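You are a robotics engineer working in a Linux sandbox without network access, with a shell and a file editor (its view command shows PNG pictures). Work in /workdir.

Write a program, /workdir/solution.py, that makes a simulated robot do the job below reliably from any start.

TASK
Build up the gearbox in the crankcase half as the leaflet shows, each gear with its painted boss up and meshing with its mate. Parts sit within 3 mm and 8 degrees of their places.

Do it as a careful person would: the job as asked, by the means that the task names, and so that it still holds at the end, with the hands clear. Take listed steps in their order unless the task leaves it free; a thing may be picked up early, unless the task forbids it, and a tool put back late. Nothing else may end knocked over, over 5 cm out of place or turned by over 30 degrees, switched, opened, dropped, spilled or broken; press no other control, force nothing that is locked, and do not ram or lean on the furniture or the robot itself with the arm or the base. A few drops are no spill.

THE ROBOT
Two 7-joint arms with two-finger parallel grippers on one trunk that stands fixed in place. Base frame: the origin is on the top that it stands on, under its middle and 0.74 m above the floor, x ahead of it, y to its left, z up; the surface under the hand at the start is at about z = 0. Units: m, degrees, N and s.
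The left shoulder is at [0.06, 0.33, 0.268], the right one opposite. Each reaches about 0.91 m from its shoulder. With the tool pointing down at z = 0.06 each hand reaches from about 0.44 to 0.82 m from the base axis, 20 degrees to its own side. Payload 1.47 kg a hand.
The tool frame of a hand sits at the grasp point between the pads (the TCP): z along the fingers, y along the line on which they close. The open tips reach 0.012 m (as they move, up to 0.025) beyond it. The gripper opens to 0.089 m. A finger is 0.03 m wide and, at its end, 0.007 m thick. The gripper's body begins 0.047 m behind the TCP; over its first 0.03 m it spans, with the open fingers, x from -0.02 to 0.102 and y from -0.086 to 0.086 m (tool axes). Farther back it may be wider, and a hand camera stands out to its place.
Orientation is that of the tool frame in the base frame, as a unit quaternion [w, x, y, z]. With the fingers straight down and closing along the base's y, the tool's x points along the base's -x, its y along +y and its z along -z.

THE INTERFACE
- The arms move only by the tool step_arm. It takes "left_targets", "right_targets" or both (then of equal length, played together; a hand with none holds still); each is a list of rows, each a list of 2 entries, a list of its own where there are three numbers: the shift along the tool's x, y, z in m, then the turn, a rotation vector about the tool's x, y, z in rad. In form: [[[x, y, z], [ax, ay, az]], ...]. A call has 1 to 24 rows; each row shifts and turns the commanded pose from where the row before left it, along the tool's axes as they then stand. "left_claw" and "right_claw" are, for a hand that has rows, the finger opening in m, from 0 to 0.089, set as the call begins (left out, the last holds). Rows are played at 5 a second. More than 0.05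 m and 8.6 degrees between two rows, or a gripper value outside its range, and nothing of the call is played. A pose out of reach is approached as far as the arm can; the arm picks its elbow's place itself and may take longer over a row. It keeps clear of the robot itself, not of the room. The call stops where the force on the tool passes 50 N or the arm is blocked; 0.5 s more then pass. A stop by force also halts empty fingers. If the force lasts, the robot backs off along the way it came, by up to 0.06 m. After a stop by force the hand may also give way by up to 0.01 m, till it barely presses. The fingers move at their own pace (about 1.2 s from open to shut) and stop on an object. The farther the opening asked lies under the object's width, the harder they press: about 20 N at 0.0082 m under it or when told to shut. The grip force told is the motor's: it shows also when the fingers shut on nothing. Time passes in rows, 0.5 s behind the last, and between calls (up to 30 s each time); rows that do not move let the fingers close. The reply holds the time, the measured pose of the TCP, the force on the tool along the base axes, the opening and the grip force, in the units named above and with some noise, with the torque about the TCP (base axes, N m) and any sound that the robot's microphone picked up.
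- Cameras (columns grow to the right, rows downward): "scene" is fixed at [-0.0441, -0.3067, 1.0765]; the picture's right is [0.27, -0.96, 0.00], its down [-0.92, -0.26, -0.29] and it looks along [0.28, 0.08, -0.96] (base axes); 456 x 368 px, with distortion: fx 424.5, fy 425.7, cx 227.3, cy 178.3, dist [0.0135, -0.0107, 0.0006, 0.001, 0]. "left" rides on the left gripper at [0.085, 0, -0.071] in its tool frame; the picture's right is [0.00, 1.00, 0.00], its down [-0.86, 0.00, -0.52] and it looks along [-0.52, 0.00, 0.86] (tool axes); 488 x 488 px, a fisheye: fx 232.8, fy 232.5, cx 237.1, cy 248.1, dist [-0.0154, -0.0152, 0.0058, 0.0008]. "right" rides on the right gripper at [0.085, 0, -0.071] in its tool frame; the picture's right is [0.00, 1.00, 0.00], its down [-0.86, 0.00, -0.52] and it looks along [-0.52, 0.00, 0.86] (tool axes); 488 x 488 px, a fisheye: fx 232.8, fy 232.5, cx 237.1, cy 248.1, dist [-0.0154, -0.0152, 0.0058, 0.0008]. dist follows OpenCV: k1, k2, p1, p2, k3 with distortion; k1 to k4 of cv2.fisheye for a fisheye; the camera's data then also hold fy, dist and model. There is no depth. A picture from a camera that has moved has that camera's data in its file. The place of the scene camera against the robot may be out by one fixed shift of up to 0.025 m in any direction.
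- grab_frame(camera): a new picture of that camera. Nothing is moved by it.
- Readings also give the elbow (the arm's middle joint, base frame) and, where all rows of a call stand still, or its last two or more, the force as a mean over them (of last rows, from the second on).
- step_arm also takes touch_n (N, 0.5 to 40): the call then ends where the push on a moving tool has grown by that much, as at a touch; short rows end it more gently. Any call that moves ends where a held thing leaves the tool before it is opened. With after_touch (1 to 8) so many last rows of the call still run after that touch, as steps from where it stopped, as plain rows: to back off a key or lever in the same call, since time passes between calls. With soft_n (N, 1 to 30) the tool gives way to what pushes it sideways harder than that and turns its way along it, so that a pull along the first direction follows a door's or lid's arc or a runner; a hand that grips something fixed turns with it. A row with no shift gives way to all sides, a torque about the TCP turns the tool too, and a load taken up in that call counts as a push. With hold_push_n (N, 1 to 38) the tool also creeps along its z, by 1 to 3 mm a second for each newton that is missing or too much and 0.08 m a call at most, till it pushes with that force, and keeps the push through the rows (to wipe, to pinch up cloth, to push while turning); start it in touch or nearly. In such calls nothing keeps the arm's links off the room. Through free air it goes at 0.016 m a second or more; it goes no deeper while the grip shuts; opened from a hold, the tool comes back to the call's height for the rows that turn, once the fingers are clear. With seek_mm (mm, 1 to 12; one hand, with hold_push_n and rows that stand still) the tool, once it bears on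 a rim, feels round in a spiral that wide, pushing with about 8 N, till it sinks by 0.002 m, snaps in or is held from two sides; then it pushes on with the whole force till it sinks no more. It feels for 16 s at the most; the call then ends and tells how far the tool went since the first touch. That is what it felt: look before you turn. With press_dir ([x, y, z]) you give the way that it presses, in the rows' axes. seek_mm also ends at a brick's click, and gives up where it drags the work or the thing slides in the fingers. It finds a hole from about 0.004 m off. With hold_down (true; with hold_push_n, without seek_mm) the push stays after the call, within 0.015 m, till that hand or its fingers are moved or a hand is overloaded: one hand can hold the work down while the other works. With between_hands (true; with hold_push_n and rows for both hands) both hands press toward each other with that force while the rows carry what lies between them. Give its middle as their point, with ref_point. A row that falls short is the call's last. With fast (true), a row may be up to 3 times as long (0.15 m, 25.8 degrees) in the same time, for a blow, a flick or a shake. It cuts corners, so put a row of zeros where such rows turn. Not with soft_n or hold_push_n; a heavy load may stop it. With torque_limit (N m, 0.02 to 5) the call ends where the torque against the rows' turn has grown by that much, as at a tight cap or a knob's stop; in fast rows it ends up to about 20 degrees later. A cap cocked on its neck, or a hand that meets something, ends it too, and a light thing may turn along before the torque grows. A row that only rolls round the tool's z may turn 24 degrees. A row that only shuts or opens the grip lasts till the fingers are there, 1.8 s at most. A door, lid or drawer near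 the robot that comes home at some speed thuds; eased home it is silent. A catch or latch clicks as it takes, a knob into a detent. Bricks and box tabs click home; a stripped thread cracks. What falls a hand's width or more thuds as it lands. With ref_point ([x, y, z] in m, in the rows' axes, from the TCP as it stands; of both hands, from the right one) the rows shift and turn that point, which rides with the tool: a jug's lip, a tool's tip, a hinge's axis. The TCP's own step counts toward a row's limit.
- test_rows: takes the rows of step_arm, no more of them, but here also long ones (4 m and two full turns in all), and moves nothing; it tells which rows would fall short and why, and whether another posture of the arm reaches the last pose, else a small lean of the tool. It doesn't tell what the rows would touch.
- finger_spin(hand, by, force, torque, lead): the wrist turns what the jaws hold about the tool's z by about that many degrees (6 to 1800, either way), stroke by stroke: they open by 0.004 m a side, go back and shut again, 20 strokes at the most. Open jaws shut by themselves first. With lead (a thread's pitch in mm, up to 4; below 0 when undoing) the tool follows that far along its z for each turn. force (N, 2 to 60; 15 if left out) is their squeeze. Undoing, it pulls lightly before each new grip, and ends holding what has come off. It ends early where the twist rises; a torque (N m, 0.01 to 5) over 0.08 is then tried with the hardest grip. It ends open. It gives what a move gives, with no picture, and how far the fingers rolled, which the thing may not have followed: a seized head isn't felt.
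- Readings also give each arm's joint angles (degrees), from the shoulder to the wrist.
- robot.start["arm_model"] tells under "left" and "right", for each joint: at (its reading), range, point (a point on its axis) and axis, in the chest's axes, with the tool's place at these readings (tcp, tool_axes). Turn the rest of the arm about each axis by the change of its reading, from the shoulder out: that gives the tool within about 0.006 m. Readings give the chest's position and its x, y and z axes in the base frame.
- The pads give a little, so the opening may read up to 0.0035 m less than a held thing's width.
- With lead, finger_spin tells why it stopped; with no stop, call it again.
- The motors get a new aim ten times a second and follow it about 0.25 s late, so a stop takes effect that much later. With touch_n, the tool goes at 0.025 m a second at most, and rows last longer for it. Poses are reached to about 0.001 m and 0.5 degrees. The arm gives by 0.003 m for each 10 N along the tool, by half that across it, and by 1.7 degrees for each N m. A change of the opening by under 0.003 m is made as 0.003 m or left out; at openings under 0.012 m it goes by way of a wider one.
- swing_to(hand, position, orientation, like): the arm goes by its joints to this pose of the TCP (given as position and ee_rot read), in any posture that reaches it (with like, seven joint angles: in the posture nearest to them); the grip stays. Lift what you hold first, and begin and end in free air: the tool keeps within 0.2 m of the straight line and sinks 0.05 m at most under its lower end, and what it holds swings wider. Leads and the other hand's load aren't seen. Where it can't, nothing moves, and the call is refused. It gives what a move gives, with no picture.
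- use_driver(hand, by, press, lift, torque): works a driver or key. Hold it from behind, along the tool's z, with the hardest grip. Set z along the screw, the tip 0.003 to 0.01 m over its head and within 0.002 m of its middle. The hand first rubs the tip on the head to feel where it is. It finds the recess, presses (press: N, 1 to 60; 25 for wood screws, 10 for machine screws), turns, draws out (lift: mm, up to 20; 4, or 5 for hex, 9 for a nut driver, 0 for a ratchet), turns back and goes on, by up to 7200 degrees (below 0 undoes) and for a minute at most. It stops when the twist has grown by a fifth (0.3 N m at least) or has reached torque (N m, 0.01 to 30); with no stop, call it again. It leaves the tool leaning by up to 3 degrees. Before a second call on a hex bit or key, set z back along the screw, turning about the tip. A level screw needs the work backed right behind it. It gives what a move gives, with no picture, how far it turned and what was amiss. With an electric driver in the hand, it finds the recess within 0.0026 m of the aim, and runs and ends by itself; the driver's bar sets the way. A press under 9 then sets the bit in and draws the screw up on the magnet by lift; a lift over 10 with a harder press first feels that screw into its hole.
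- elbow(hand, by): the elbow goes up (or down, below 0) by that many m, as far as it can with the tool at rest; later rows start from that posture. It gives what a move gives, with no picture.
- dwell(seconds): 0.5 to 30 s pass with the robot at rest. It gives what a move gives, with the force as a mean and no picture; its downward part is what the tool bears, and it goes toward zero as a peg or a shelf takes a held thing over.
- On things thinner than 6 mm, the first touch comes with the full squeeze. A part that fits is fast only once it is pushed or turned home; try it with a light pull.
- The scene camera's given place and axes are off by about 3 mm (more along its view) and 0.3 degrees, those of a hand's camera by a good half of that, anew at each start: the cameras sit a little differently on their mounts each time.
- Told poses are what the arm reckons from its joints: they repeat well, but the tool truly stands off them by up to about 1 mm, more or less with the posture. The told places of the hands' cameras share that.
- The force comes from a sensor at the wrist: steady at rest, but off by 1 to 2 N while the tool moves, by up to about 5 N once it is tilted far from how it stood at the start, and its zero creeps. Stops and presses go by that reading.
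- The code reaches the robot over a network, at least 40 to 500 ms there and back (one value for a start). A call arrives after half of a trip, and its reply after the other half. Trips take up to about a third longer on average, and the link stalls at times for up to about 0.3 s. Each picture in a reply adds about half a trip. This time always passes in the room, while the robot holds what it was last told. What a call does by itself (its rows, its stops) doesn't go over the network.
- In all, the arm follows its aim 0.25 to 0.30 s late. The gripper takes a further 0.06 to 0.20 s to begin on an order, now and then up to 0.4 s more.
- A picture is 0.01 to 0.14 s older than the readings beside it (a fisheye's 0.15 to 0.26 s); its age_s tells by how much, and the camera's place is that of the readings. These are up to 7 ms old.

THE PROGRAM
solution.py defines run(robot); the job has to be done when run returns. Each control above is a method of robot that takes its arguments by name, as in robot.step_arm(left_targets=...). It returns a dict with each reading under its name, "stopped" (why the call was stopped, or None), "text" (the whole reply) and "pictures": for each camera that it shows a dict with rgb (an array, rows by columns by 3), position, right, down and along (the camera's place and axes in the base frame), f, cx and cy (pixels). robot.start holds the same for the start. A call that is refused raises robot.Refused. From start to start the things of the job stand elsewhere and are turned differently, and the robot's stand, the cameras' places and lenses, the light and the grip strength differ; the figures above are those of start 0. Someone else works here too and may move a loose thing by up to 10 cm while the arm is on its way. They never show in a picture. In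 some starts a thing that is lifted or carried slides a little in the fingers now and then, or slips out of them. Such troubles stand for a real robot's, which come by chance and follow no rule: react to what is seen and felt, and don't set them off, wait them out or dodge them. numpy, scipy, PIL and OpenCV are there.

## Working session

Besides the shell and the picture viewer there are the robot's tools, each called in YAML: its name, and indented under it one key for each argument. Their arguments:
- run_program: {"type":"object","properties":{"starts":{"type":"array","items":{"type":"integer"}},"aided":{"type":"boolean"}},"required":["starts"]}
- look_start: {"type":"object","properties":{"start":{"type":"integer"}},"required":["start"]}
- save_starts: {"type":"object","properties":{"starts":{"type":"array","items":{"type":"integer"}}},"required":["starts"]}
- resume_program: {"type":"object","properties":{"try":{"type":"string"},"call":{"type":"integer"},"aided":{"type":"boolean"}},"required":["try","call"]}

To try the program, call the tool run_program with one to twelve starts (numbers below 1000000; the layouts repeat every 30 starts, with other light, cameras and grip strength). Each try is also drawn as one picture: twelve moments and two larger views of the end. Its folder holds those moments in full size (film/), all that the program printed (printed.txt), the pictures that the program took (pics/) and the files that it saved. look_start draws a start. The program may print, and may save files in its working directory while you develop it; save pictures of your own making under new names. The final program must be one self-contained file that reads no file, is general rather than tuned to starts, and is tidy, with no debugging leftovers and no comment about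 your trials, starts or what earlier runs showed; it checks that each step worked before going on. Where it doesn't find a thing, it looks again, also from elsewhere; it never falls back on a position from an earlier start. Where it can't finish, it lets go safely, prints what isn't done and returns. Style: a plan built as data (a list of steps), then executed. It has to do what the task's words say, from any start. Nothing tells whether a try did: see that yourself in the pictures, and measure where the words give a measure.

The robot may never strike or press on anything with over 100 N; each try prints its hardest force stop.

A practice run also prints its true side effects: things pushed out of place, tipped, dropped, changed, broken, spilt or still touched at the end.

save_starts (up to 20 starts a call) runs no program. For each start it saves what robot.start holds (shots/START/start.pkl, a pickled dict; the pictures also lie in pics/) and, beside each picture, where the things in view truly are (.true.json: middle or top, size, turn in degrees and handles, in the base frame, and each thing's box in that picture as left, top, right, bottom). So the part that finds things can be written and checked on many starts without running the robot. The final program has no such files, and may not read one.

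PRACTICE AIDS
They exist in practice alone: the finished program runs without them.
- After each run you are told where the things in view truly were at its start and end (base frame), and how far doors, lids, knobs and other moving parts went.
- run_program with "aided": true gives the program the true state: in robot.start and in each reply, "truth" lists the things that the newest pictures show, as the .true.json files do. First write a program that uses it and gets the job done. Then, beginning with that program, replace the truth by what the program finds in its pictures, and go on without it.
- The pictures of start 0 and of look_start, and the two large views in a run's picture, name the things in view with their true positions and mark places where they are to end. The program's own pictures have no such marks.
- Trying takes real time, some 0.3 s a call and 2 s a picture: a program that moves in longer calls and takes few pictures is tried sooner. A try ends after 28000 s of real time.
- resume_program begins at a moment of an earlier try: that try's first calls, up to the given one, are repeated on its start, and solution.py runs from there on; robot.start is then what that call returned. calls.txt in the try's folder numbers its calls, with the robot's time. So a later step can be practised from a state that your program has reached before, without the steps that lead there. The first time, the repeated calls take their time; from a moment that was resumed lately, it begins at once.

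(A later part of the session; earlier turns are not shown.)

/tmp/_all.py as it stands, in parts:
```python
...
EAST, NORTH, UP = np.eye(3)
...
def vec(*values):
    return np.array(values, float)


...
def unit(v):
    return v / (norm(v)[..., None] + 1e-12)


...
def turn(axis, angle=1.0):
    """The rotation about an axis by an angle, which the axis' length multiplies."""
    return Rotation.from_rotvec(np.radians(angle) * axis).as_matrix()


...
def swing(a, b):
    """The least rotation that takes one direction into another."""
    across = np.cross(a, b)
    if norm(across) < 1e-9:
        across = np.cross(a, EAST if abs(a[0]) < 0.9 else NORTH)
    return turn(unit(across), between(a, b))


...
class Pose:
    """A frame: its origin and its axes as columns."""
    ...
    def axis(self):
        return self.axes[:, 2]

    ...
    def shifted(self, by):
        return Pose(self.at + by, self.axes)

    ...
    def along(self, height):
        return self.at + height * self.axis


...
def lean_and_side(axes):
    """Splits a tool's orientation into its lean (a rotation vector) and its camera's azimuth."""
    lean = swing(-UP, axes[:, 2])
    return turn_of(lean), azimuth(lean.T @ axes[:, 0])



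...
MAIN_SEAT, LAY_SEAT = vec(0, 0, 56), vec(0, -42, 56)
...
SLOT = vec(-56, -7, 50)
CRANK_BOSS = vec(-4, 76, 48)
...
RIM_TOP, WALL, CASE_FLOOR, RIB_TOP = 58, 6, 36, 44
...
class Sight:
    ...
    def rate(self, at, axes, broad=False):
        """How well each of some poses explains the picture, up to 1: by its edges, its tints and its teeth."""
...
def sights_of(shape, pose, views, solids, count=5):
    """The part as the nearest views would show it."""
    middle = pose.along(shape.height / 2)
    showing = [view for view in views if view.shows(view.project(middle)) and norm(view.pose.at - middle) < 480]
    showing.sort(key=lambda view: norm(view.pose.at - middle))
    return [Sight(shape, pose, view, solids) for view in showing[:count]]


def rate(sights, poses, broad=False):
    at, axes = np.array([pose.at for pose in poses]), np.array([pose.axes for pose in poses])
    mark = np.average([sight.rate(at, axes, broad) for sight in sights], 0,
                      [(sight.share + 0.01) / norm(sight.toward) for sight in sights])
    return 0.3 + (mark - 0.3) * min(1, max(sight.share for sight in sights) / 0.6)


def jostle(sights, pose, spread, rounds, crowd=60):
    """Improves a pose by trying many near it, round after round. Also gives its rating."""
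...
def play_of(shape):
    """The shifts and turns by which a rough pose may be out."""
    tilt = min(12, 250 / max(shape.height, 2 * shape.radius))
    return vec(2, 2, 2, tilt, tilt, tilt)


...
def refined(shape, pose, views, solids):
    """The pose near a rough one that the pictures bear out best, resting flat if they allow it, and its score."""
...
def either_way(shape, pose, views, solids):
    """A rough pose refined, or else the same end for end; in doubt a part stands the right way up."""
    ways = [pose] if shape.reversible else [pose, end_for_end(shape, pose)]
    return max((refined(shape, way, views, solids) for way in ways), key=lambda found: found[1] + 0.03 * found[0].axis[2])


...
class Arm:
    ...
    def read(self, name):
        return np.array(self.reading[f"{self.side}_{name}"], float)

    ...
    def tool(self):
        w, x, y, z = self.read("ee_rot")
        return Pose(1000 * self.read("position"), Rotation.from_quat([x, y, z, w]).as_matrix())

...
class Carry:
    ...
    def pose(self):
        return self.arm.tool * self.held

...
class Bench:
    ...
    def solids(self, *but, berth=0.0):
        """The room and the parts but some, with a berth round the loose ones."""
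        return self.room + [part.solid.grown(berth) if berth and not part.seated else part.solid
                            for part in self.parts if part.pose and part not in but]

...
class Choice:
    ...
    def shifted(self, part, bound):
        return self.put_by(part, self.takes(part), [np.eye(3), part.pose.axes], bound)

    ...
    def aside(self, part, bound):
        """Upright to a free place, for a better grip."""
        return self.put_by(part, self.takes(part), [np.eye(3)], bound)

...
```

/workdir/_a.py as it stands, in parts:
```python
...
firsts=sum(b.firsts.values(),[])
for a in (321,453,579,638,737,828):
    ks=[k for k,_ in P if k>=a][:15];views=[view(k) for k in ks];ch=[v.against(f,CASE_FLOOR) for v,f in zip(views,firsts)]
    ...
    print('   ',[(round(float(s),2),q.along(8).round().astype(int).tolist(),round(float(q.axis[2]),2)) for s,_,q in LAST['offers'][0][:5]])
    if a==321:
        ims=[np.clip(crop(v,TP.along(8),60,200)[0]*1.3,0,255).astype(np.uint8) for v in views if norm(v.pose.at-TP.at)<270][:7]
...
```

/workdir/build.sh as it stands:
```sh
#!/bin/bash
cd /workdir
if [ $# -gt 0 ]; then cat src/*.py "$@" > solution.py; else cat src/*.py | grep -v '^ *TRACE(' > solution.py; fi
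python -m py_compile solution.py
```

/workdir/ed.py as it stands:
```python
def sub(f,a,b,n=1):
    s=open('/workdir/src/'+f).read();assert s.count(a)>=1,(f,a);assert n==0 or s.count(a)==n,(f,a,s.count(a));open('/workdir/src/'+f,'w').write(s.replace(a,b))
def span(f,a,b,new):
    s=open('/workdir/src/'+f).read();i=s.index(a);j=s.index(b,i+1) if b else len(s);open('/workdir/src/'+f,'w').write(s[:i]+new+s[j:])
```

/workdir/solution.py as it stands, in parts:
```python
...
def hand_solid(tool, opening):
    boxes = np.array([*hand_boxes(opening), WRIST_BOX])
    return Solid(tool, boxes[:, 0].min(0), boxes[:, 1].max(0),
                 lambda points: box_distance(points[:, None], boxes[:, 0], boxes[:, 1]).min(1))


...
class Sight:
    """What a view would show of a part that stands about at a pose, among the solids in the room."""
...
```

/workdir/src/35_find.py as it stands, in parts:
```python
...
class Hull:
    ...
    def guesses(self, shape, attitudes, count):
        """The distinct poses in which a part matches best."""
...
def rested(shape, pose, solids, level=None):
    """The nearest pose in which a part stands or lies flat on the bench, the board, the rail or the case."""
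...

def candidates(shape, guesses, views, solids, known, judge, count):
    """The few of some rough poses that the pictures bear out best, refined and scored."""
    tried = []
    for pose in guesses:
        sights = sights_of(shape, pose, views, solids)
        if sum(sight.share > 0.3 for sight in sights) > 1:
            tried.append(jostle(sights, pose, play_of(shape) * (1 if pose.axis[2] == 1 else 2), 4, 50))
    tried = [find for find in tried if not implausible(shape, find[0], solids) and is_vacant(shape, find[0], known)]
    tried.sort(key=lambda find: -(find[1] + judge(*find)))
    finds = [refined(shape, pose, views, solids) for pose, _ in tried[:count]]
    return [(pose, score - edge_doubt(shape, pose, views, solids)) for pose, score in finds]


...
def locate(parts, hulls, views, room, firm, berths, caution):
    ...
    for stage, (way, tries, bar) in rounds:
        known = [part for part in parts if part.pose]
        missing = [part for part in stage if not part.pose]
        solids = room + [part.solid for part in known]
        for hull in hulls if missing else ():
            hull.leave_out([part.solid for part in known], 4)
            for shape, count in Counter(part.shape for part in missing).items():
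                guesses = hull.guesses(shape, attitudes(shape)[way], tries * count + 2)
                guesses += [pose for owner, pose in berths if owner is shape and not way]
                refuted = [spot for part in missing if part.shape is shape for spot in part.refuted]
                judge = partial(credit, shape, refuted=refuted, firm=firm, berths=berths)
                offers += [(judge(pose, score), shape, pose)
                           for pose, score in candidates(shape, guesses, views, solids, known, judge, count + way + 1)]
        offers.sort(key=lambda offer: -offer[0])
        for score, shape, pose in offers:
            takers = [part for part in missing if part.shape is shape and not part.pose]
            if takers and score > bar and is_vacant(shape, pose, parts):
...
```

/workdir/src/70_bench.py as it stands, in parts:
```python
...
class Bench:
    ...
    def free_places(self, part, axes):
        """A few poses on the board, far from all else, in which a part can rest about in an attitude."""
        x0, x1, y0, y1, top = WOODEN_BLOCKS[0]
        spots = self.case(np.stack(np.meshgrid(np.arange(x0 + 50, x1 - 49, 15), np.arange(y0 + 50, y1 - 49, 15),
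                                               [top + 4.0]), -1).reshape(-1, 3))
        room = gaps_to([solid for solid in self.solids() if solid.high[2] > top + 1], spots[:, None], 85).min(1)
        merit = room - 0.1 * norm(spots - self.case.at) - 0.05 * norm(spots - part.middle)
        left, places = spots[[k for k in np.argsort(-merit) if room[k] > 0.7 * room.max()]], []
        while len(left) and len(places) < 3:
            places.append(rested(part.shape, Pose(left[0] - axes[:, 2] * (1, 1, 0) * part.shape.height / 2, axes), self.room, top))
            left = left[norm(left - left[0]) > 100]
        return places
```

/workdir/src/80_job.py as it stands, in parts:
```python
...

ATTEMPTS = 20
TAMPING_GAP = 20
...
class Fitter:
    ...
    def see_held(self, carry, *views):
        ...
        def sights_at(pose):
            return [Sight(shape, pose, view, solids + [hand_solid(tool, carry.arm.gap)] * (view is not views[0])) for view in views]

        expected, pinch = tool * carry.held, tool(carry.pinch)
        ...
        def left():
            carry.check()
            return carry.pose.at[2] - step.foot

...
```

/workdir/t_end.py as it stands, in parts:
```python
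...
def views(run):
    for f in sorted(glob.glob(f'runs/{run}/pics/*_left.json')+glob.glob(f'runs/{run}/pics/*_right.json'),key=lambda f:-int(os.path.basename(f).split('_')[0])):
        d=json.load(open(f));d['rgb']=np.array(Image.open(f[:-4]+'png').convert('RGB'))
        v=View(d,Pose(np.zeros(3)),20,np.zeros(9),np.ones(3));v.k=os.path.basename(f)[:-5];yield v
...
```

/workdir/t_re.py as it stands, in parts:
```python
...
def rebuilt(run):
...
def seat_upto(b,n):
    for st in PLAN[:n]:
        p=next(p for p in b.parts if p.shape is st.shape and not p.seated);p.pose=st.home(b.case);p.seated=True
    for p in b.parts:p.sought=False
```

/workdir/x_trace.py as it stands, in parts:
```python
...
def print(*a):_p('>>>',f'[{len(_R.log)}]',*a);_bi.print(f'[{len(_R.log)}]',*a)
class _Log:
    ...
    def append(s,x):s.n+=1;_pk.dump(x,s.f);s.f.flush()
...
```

```bash
cd /workdir && export OMP_NUM_THREADS=1 OPENBLAS_NUM_THREADS=1; cat > _b.py <<'EOF'
from ed import *
sub('35_find.py','''def candidates(shape,''','''def scanned(shape, pose, views, solids):
    """The best place round a guess that was made from what has changed: a part's new shadow draws such a guess aside."""
    poses = [pose.shifted(vec(x, y, 0)) for x, y in itertools.product(range(-18, 19, 3), repeat=2)]
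    sights = sights_of(shape, pose, views, solids)
    return poses[rate(sights, poses, broad=True).argmax()] if sights else pose


def candidates(shape,''')
sub('35_find.py','''                guesses += [pose for owner, pose in berths''','''                guesses += [scanned(shape, pose, views, solids) for pose in guesses[:8] if views[0].fresh is not None]
                guesses += [pose for owner, pose in berths''')
EOF
python _b.py; sed -i 's/for a in (321,453,579,638,737,828)/for a in (321,453,579,638,737)/; s/if a==321:/if 0:/' _a.py; time python _a.py | tail -10
```

```text
321 plain 0.85 chg 0.78 [1.0, 1.0, 1.0, 1.0, 1.0] credit 0.6
    [(0.76, [334, 88, 45], -0.99), (0.76, [333, 88, 45], -0.98), (0.75, [333, 88, 45], -0.98), (0.74, [333, 88, 45], -0.99), (0.73, [334, 88, 45], -0.99)]
453 plain 0.84 chg 0.77 [1.0, 1.0, 1.0, 1.0, 1.0] credit 0.6
    [(0.79, [334, 88, 45], -0.98), (0.78, [333, 87, 44], -1.0), (0.76, [333, 88, 45], -0.99), (0.76, [333, 87, 44], -1.0), (0.76, [333, 87, 44], -1.0)]
579 plain 0.81 chg 0.78 [1.0, 1.0, 1.0, 1.0, 1.0] credit 0.6
    [(0.81, [333, 88, 45], -0.99), (0.79, [332, 87, 44], -1.0), (0.78, [332, 87, 44], -1.0), (0.77, [333, 88, 45], -0.99), (0.76, [333, 88, 45], -0.99)]
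638 plain 0.80 chg 0.74 [1.0, 1.0, 1.0, 1.0, 1.0] credit 0.6
    [(0.77, [333, 88, 45], -0.99), (0.77, [333, 88, 46], -0.99), (0.77, [333, 88, 45], -0.99), (0.77, [333, 87, 44], -1.0), (0.76, [333, 88, 46], -0.99)]
737 plain 0.81 chg 0.79 [1.0, 1.0, 1.0, 1.0, 1.0] credit 0.6
    [(0.81, [333, 87, 44], -1.0), (0.8, [334, 88, 45], -0.99), (0.8, [333, 88, 45], -0.99), (0.8, [333, 88, 45], -0.99), (0.8, [334, 88, 45], -0.99)]
real	1m56.366s
user	1m55.339s
sys	0m0.381s
```

```bash
cd /workdir && export OMP_NUM_THREADS=1 OPENBLAS_NUM_THREADS=1; cat > _a.py <<'EOF'
from t_re import *
b,view,P=rebuilt('047_start188');seat_upto(b,9);part=b.parts[9];sh=part.shape
print(sh.radius,CASE_FLOOR,CRANK_BOSS,MAIN_SEAT,SLOT,RIB_TOP)
sol=b.solids(part)
def show(t,p,s):print(t,p.along(8).round(1),p.axis.round(2),round(float(s),2))
src=Pose(vec(332.7,86.9,53.8),swing(UP,unit(vec(.14,.12,-.98))))
for pair in ((616,618),(804,807)):
    V=[view(pair[0]),view(pair[1],58)]
    for _ in range(3):show(pair,*either_way(sh,src,V,sol))
    print('tool',V[1].tool.at.round(),lean_and_side(V[1].tool.axes))
V=[view(k) for k in (818,820,822,824,828,830,832,834,847,849)]
best=[]
for z in (40,46,52):
  for x,y in itertools.product((325,333,341),(80,88,96)):
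    p=Pose(vec(x,y,z+8),turn(EAST,180));best.append(jostle(sights_of(sh,p,V,sol,7),p,play_of(sh)*2,6,60))
src,s=refined(sh,max(best,key=lambda e:e[1])[0],V,sol);show('later',src,s)
for pair in ((891,893),(896,898),(901,903),(906,908)):
    V=[view(pair[0]),view(pair[1],58)]
    for _ in range(3):show(pair,*either_way(sh,src,V,sol))
    print('tool',V[1].tool.at.round(),lean_and_side(V[1].tool.axes))
EOF
time python _a.py; (time python t_chg.py > chg_new2.txt) 2> chg_time.txt &
```

```text
24.5 36 [-4. 76. 48.] [ 0.  0. 56.] [-56.  -7.  50.] 44
(616, 618) [333.4  87.6  45.8] [ 0.12  0.1  -0.99] 0.82
(616, 618) [333.4  87.7  45.7] [ 0.12  0.11 -0.99] 0.82
(616, 618) [333.2  87.5  45.3] [ 0.12  0.1  -0.99] 0.82
tool [329.  95.  99.] (array([ 2.9 , -5.38,  0.  ]), np.float64(79.515236988037))
(804, 807) [333.5  87.7  45.7] [ 0.13  0.12 -0.98] 0.82
(804, 807) [333.6  87.9  46. ] [ 0.12  0.12 -0.99] 0.82
(804, 807) [333.4  87.6  45.8] [ 0.12  0.11 -0.99] 0.82
tool [333. 101.  99.] (array([-3.83, -3.04,  0.  ]), np.float64(74.81649479020413))
later [337.6  85.3  45.1] [ 0.11  0.12 -0.99] 0.82
(891, 893) [337.4  85.4  45.6] [ 0.08  0.13 -0.99] 0.78
(891, 893) [336.6  83.9  44.2] [-0.  0. -1.] 0.79
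(891, 893) [337.3  85.3  45.5] [ 0.07  0.13 -0.99] 0.77
tool [333.  90.  98.] (array([ 6.17, -5.77,  0.  ]), np.float64(86.03321315223455))
(896, 898) [337.6  85.2  46.2] [ 0.1   0.12 -0.99] 0.79
(896, 898) [337.5  85.1  46.1] [ 0.1   0.11 -0.99] 0.79
(896, 898) [337.6  85.   46. ] [ 0.1   0.11 -0.99] 0.79
tool [337.  95.  97.] (array([-0.02, -0.3 ,  0.  ]), np.float64(89.87173421417586))
(901, 903) [337.2  85.2  45.6] [ 0.08  0.13 -0.99] 0.79
(901, 903) [336.4  83.8  44.2] [-0.  0. -1.] 0.77
(901, 903) [336.4  83.8  44.2] [-0.  0. -1.] 0.76
tool [332.  87.  98.] (array([ 6.42, -5.32,  0.  ]), np.float64(89.47588639476109))
(906, 908) [336.5  83.7  44.2] [-0.  0. -1.] 0.74
(906, 908) [337.6  85.1  45.9] [ 0.11  0.12 -0.99] 0.77
(906, 908) [338.   85.2  46.1] [ 0.12  0.13 -0.99] 0.77
tool [337.  89.  99.] (array([ 4.71, -0.29,  0.  ]), np.float64(89.2932302363536))
real	0m25.180s
user	0m24.943s
sys	0m0.200s
```

```bash
cd /workdir && for i in $(seq 56); do [ -s chg_time.txt ] && break; sleep 10; done; cat chg_time.txt; python - <<'EOF'
A=open('chg_new.txt').read().splitlines();B=open('chg_new2.txt').read().splitlines()
key=lambda l:' '.join(l.split(';')[0].split('[')[0].split()[:-2])
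D={key(l):l for l in A}
for l in B:
    o=D.get(key(l),'')
    f=lambda l:' '.join((l.split(';')[0]+';'+(l.split(';')[1].split()[0] if ';' in l else '')).split())
    print(f(l),'| was',f(o)[len(key(l)):])
EOF
```

```text
real	8m12.604s
user	16m2.479s
sys	0m2.133s
025_start1 55 bearing 0.50 0.50 [-151. 53. 17.] t0 d1;0.27 | was  0.50 0.50 [-151. 53. 17.] t0 d1;0.29
025_start1 159 main shaft 0.60 0.60 [30. 35. 88.] t0 d1;0.12 | was  0.60 0.60 [30. 35. 88.] t0 d1;0.26
025_start2 408 dowel 0.64 0.64 [ -31. -245. 22.] t0 dnan;0.43 | was  0.64 0.64 [ -31. -245. 22.] t0 dnan;0.41
025_start3 277 blue lay gear 0.78 0.78 [ 17. -239. 20.] t0 d1;0.24 | was  0.77 0.77 [ 17. -239. 20.] t0 d1;0.25
025_start7 263 blue lay gear 0.82 0.82 [ -10. -237. 20.] t0 d1;-0.07 | was  0.83 0.83 [ -10. -237. 20.] t0 d1;-0.09
025_start7 427 dowel 0.67 0.67 [-191. -164. 5.] t90 dnan;0.36 | was  0.67 0.67 [-191. -164. 5.] t90 dnan;0.36
025_start9 89 bearing 0.74 0.74 [-253. 54. 5.] t180 d2;0.69 | was  0.74 0.74 [-253. 54. 5.] t180 d2;0.69
025_start9 232 red main gear 0.47 0.47 [ 14. 187. 17.] t14 d3;0.33 | was  0.47 0.47 [ 16. 187. 20.] t0 d1;0.32
025_start9 322 yellow main gear 0.64 0.64 [ 16. 262. 20.] t0 d1;0.33 | was  0.64 0.64 [ 16. 262. 20.] t0 d1;0.14
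025_start9 426 blue main gear 0.70 0.70 [ -9. 339. 20.] t0 d1;0.35 | was  0.71 0.71 [ -9. 338. 20.] t0 d1;0.32
025_start9 475 blue main gear 0.68 0.68 [-10. 338. 20.] t0 d1;0.33 | was  0.68 0.68 [-10. 338. 20.] t0 d1;0.35
025_start9 544 blue lay gear 0.76 0.76 [ 18. -295. 20.] t0 d1;0.30 | was  0.76 0.76 [ 17. -296. 20.] t0 d1;0.31
027_start10 265 blue main gear 0.83 0.83 [-48. 56. 46.] t171 d1;0.35 | was  0.73 0.73 [-49. 55. 44.] t180 d2;0.38
027_start10 448 kick start spindle 0.65 0.65 [ 3. 278. 26.] t90 d0;0.34 | was  0.64 0.64 [ 3. 278. 26.] t90 d0;0.52
027_start10 497 kick start spindle 0.65 0.65 [ 25. 283. 26.] t90 d1;0.35 | was  0.66 0.66 [ 25. 283. 26.] t90 d1;0.52
027_start12 48 bearing 0.62 0.62 [-306. -118. 5.] t180 d2;0.24 | was  0.62 0.62 [-306. -118. 5.] t180 d2;0.24
027_start12 387 thrust washer 0.70 0.43 [-24. -23. 49.] t90 d85;0.39 | was  0.70 0.49 [ 27. -45. 52.] t99 d92;0.43
027_start13 144 main shaft 0.53 0.53 [49. 27. 67.] t93 d1;0.36 | was  0.52 0.52 [49. 27. 67.] t93 d1;0.42
027_start13 208 main shaft 0.52 0.52 [47. 27. 67.] t93 d1;0.46 | was  0.52 0.52 [47. 27. 67.] t93 d1;0.38
027_start13 562 dowel 0.57 0.57 [-113. -157. 22.] t0 dnan;0.43 | was  0.57 0.57 [-113. -157. 22.] t0 dnan;0.42
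027_start13 613 dowel 0.58 0.58 [-113. -157. 22.] t0 dnan;0.44 | was  0.58 0.58 [-113. -157. 22.] t0 dnan;0.45
027_start16 190 red lay gear 0.60 0.60 [ 135. -328. 17.] t22 d1;0.39 | was  0.59 0.59 [ 135. -328. 17.] t19 d1;0.38
027_start16 381 thrust washer 0.52 0.52 [ 91. -37. 49.] t90 d126;0.52 | was  0.47 0.47 [-71. 252. 21.] t0 d1;0.44
027_start18 75 bearing 0.66 0.67 [ 0. -0. 56.] t174 d1;0.66 | was  0.66 0.67 [-0. -0. 56.] t180 d1;0.66
027_start6 230 yellow lay gear 0.70 0.44 [ -11. -205. 20.] t0 d0;0.30 | was  0.70 0.45 [ -11. -205. 20.] t0 d0;0.31
027_start6 308 blue main gear 0.70 0.32 [-14. -60. 64.] t180 d414;0.31 | was  0.70 0.35 [ -1. -39. 133.] t164 d405;0.32
027_start6 574 oil strainer 0.85 0.85 [ 5. 192. 14.] t90 d1;0.48 | was  0.85 0.85 [ 5. 192. 14.] t90 d1;0.36
027_start7 74 bearing 0.70 0.70 [-123. 261. 17.] t180 d1;0.69 | was  0.70 0.70 [-123. 261. 17.] t180 d1;0.69
030_start45 321 yellow lay gear 0.75 0.75 [-38. -90. 49.] t151 d0;0.26 | was  0.76 0.76 [-38. -90. 49.] t152 d0;0.55
030_start69 192 red main gear 0.78 0.78 [-46. 48. 42.] t172 d2; | was  0.80 0.80 [-45. 48. 44.] t180 d1;0.13
033_start121 446 dowel 0.70 0.70 [-17. 142. 20.] t136 dnan;0.38 | was  0.70 0.70 [-17. 142. 20.] t136 dnan;0.42
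033_start129 291 blue main gear 0.70 0.70 [-13. 339. 20.] t0 d0;0.23 | was  0.70 0.70 [-13. 339. 20.] t0 d0;0.24
033_start129 291 kick start spindle 0.70 0.70 [ 10. 336. 32.] t74 d1;0.40 | was  0.70 0.70 [ 10. 336. 32.] t74 d1;0.41
042_start4 207 red main gear 0.76 0.76 [ 0. 54. 55.] t1 d2; | was 
```

```bash
cd /workdir && export OMP_NUM_THREADS=1 OPENBLAS_NUM_THREADS=1; cat > _b.py <<'EOF'
from ed import *
sub('35_find.py','''    """The best place round a guess that was made from what has changed: a part's new shadow draws such a guess aside."""
''','''    """The best place round a guess. Upturned in the case, a gear changes the picture less than its shadow does."""
''')
sub('35_find.py','''                guesses += [scanned(shape, pose, views, solids) for pose in guesses[:8] if views[0].fresh is not None]
''','''                if shape.teeth and views[0].fresh is not None:
                    guesses += [scanned(shape, pose, views, solids) for pose in guesses[:8]]
''')
sub('80_job.py','ATTEMPTS = 20','ATTEMPTS = 30')
sub('80_job.py','''            return [Sight(shape, pose, view, solids + [hand_solid(tool, carry.arm.gap)] * (view is not views[0])) for view in views]
''','''            hand = hand_solid(tool, carry.arm.gap)
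            return [Sight(shape, pose, view, solids if view is views[0] else solids + [hand]) for view in views]
''')
sub('70_bench.py','''            places.append(rested(part.shape, Pose(left[0] - axes[:, 2] * (1, 1, 0) * part.shape.height / 2, axes), self.room, top))
''','''            foot = left[0] - axes[:, 2] * (1, 1, 0) * part.shape.height / 2
            places.append(rested(part.shape, Pose(foot, axes), self.room, top))
''')
EOF
python _b.py; ./build.sh; diff old/final_045.py solution.py; awk '{ if (length($0)>125) n++ } END {print n}' solution.py
python t_chg.py 030_start45 027_start16 | cut -c1-150; ./bk.sh draft16
```

```text
1058a1059,1065
> def scanned(shape, pose, views, solids):
>     """The best place round a guess. Upturned in the case, a gear changes the picture less than its shadow does."""
>     poses = [pose.shifted(vec(x, y, 0)) for x, y in itertools.product(range(-18, 19, 3), repeat=2)]
>     sights = sights_of(shape, pose, views, solids)
>     return poses[rate(sights, poses, broad=True).argmax()] if sights else pose
> 
> 
1148a1156,1157
>                 if shape.teeth and views[0].fresh is not None:
>                     guesses += [scanned(shape, pose, views, solids) for pose in guesses[:8]]
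1917c1926,1927
<             places.append(rested(part.shape, Pose(left[0] - axes[:, 2] * (1, 1, 0) * part.shape.height / 2, axes), self.room, top))
---
>             foot = left[0] - axes[:, 2] * (1, 1, 0) * part.shape.height / 2
>             places.append(rested(part.shape, Pose(foot, axes), self.room, top))
2016c2026
< ATTEMPTS = 20
---
> ATTEMPTS = 30
2166c2176,2177
<             return [Sight(shape, pose, view, solids + [hand_solid(tool, carry.arm.gap)] * (view is not views[0])) for view in views]
---
>             hand = hand_solid(tool, carry.arm.gap)
>             return [Sight(shape, pose, view, solids if view is views[0] else solids + [hand]) for view in views]
5
030_start45 321 yellow lay gear 0.75 0.75 [-38. -90.  49.] t151 d0; 0.22 [-40. -89.  61.] t1 d13; 0.18 [-66. -85.  46.] t90 d29
027_start16 190 red lay gear 0.59 0.59 [ 135. -328.   17.] t22 d1; 0.39 [-0. -1. 64.] t0 d357; 0.37 [ -1. -52.  64.] t180 d311
027_start16 381 thrust washer 0.48 0.48 [-71. 252.  21.] t0 d1; 0.44 [ 91. -42.  49.] t90 d127; 0.44 [-25. -17.  49.] t90 d84
```

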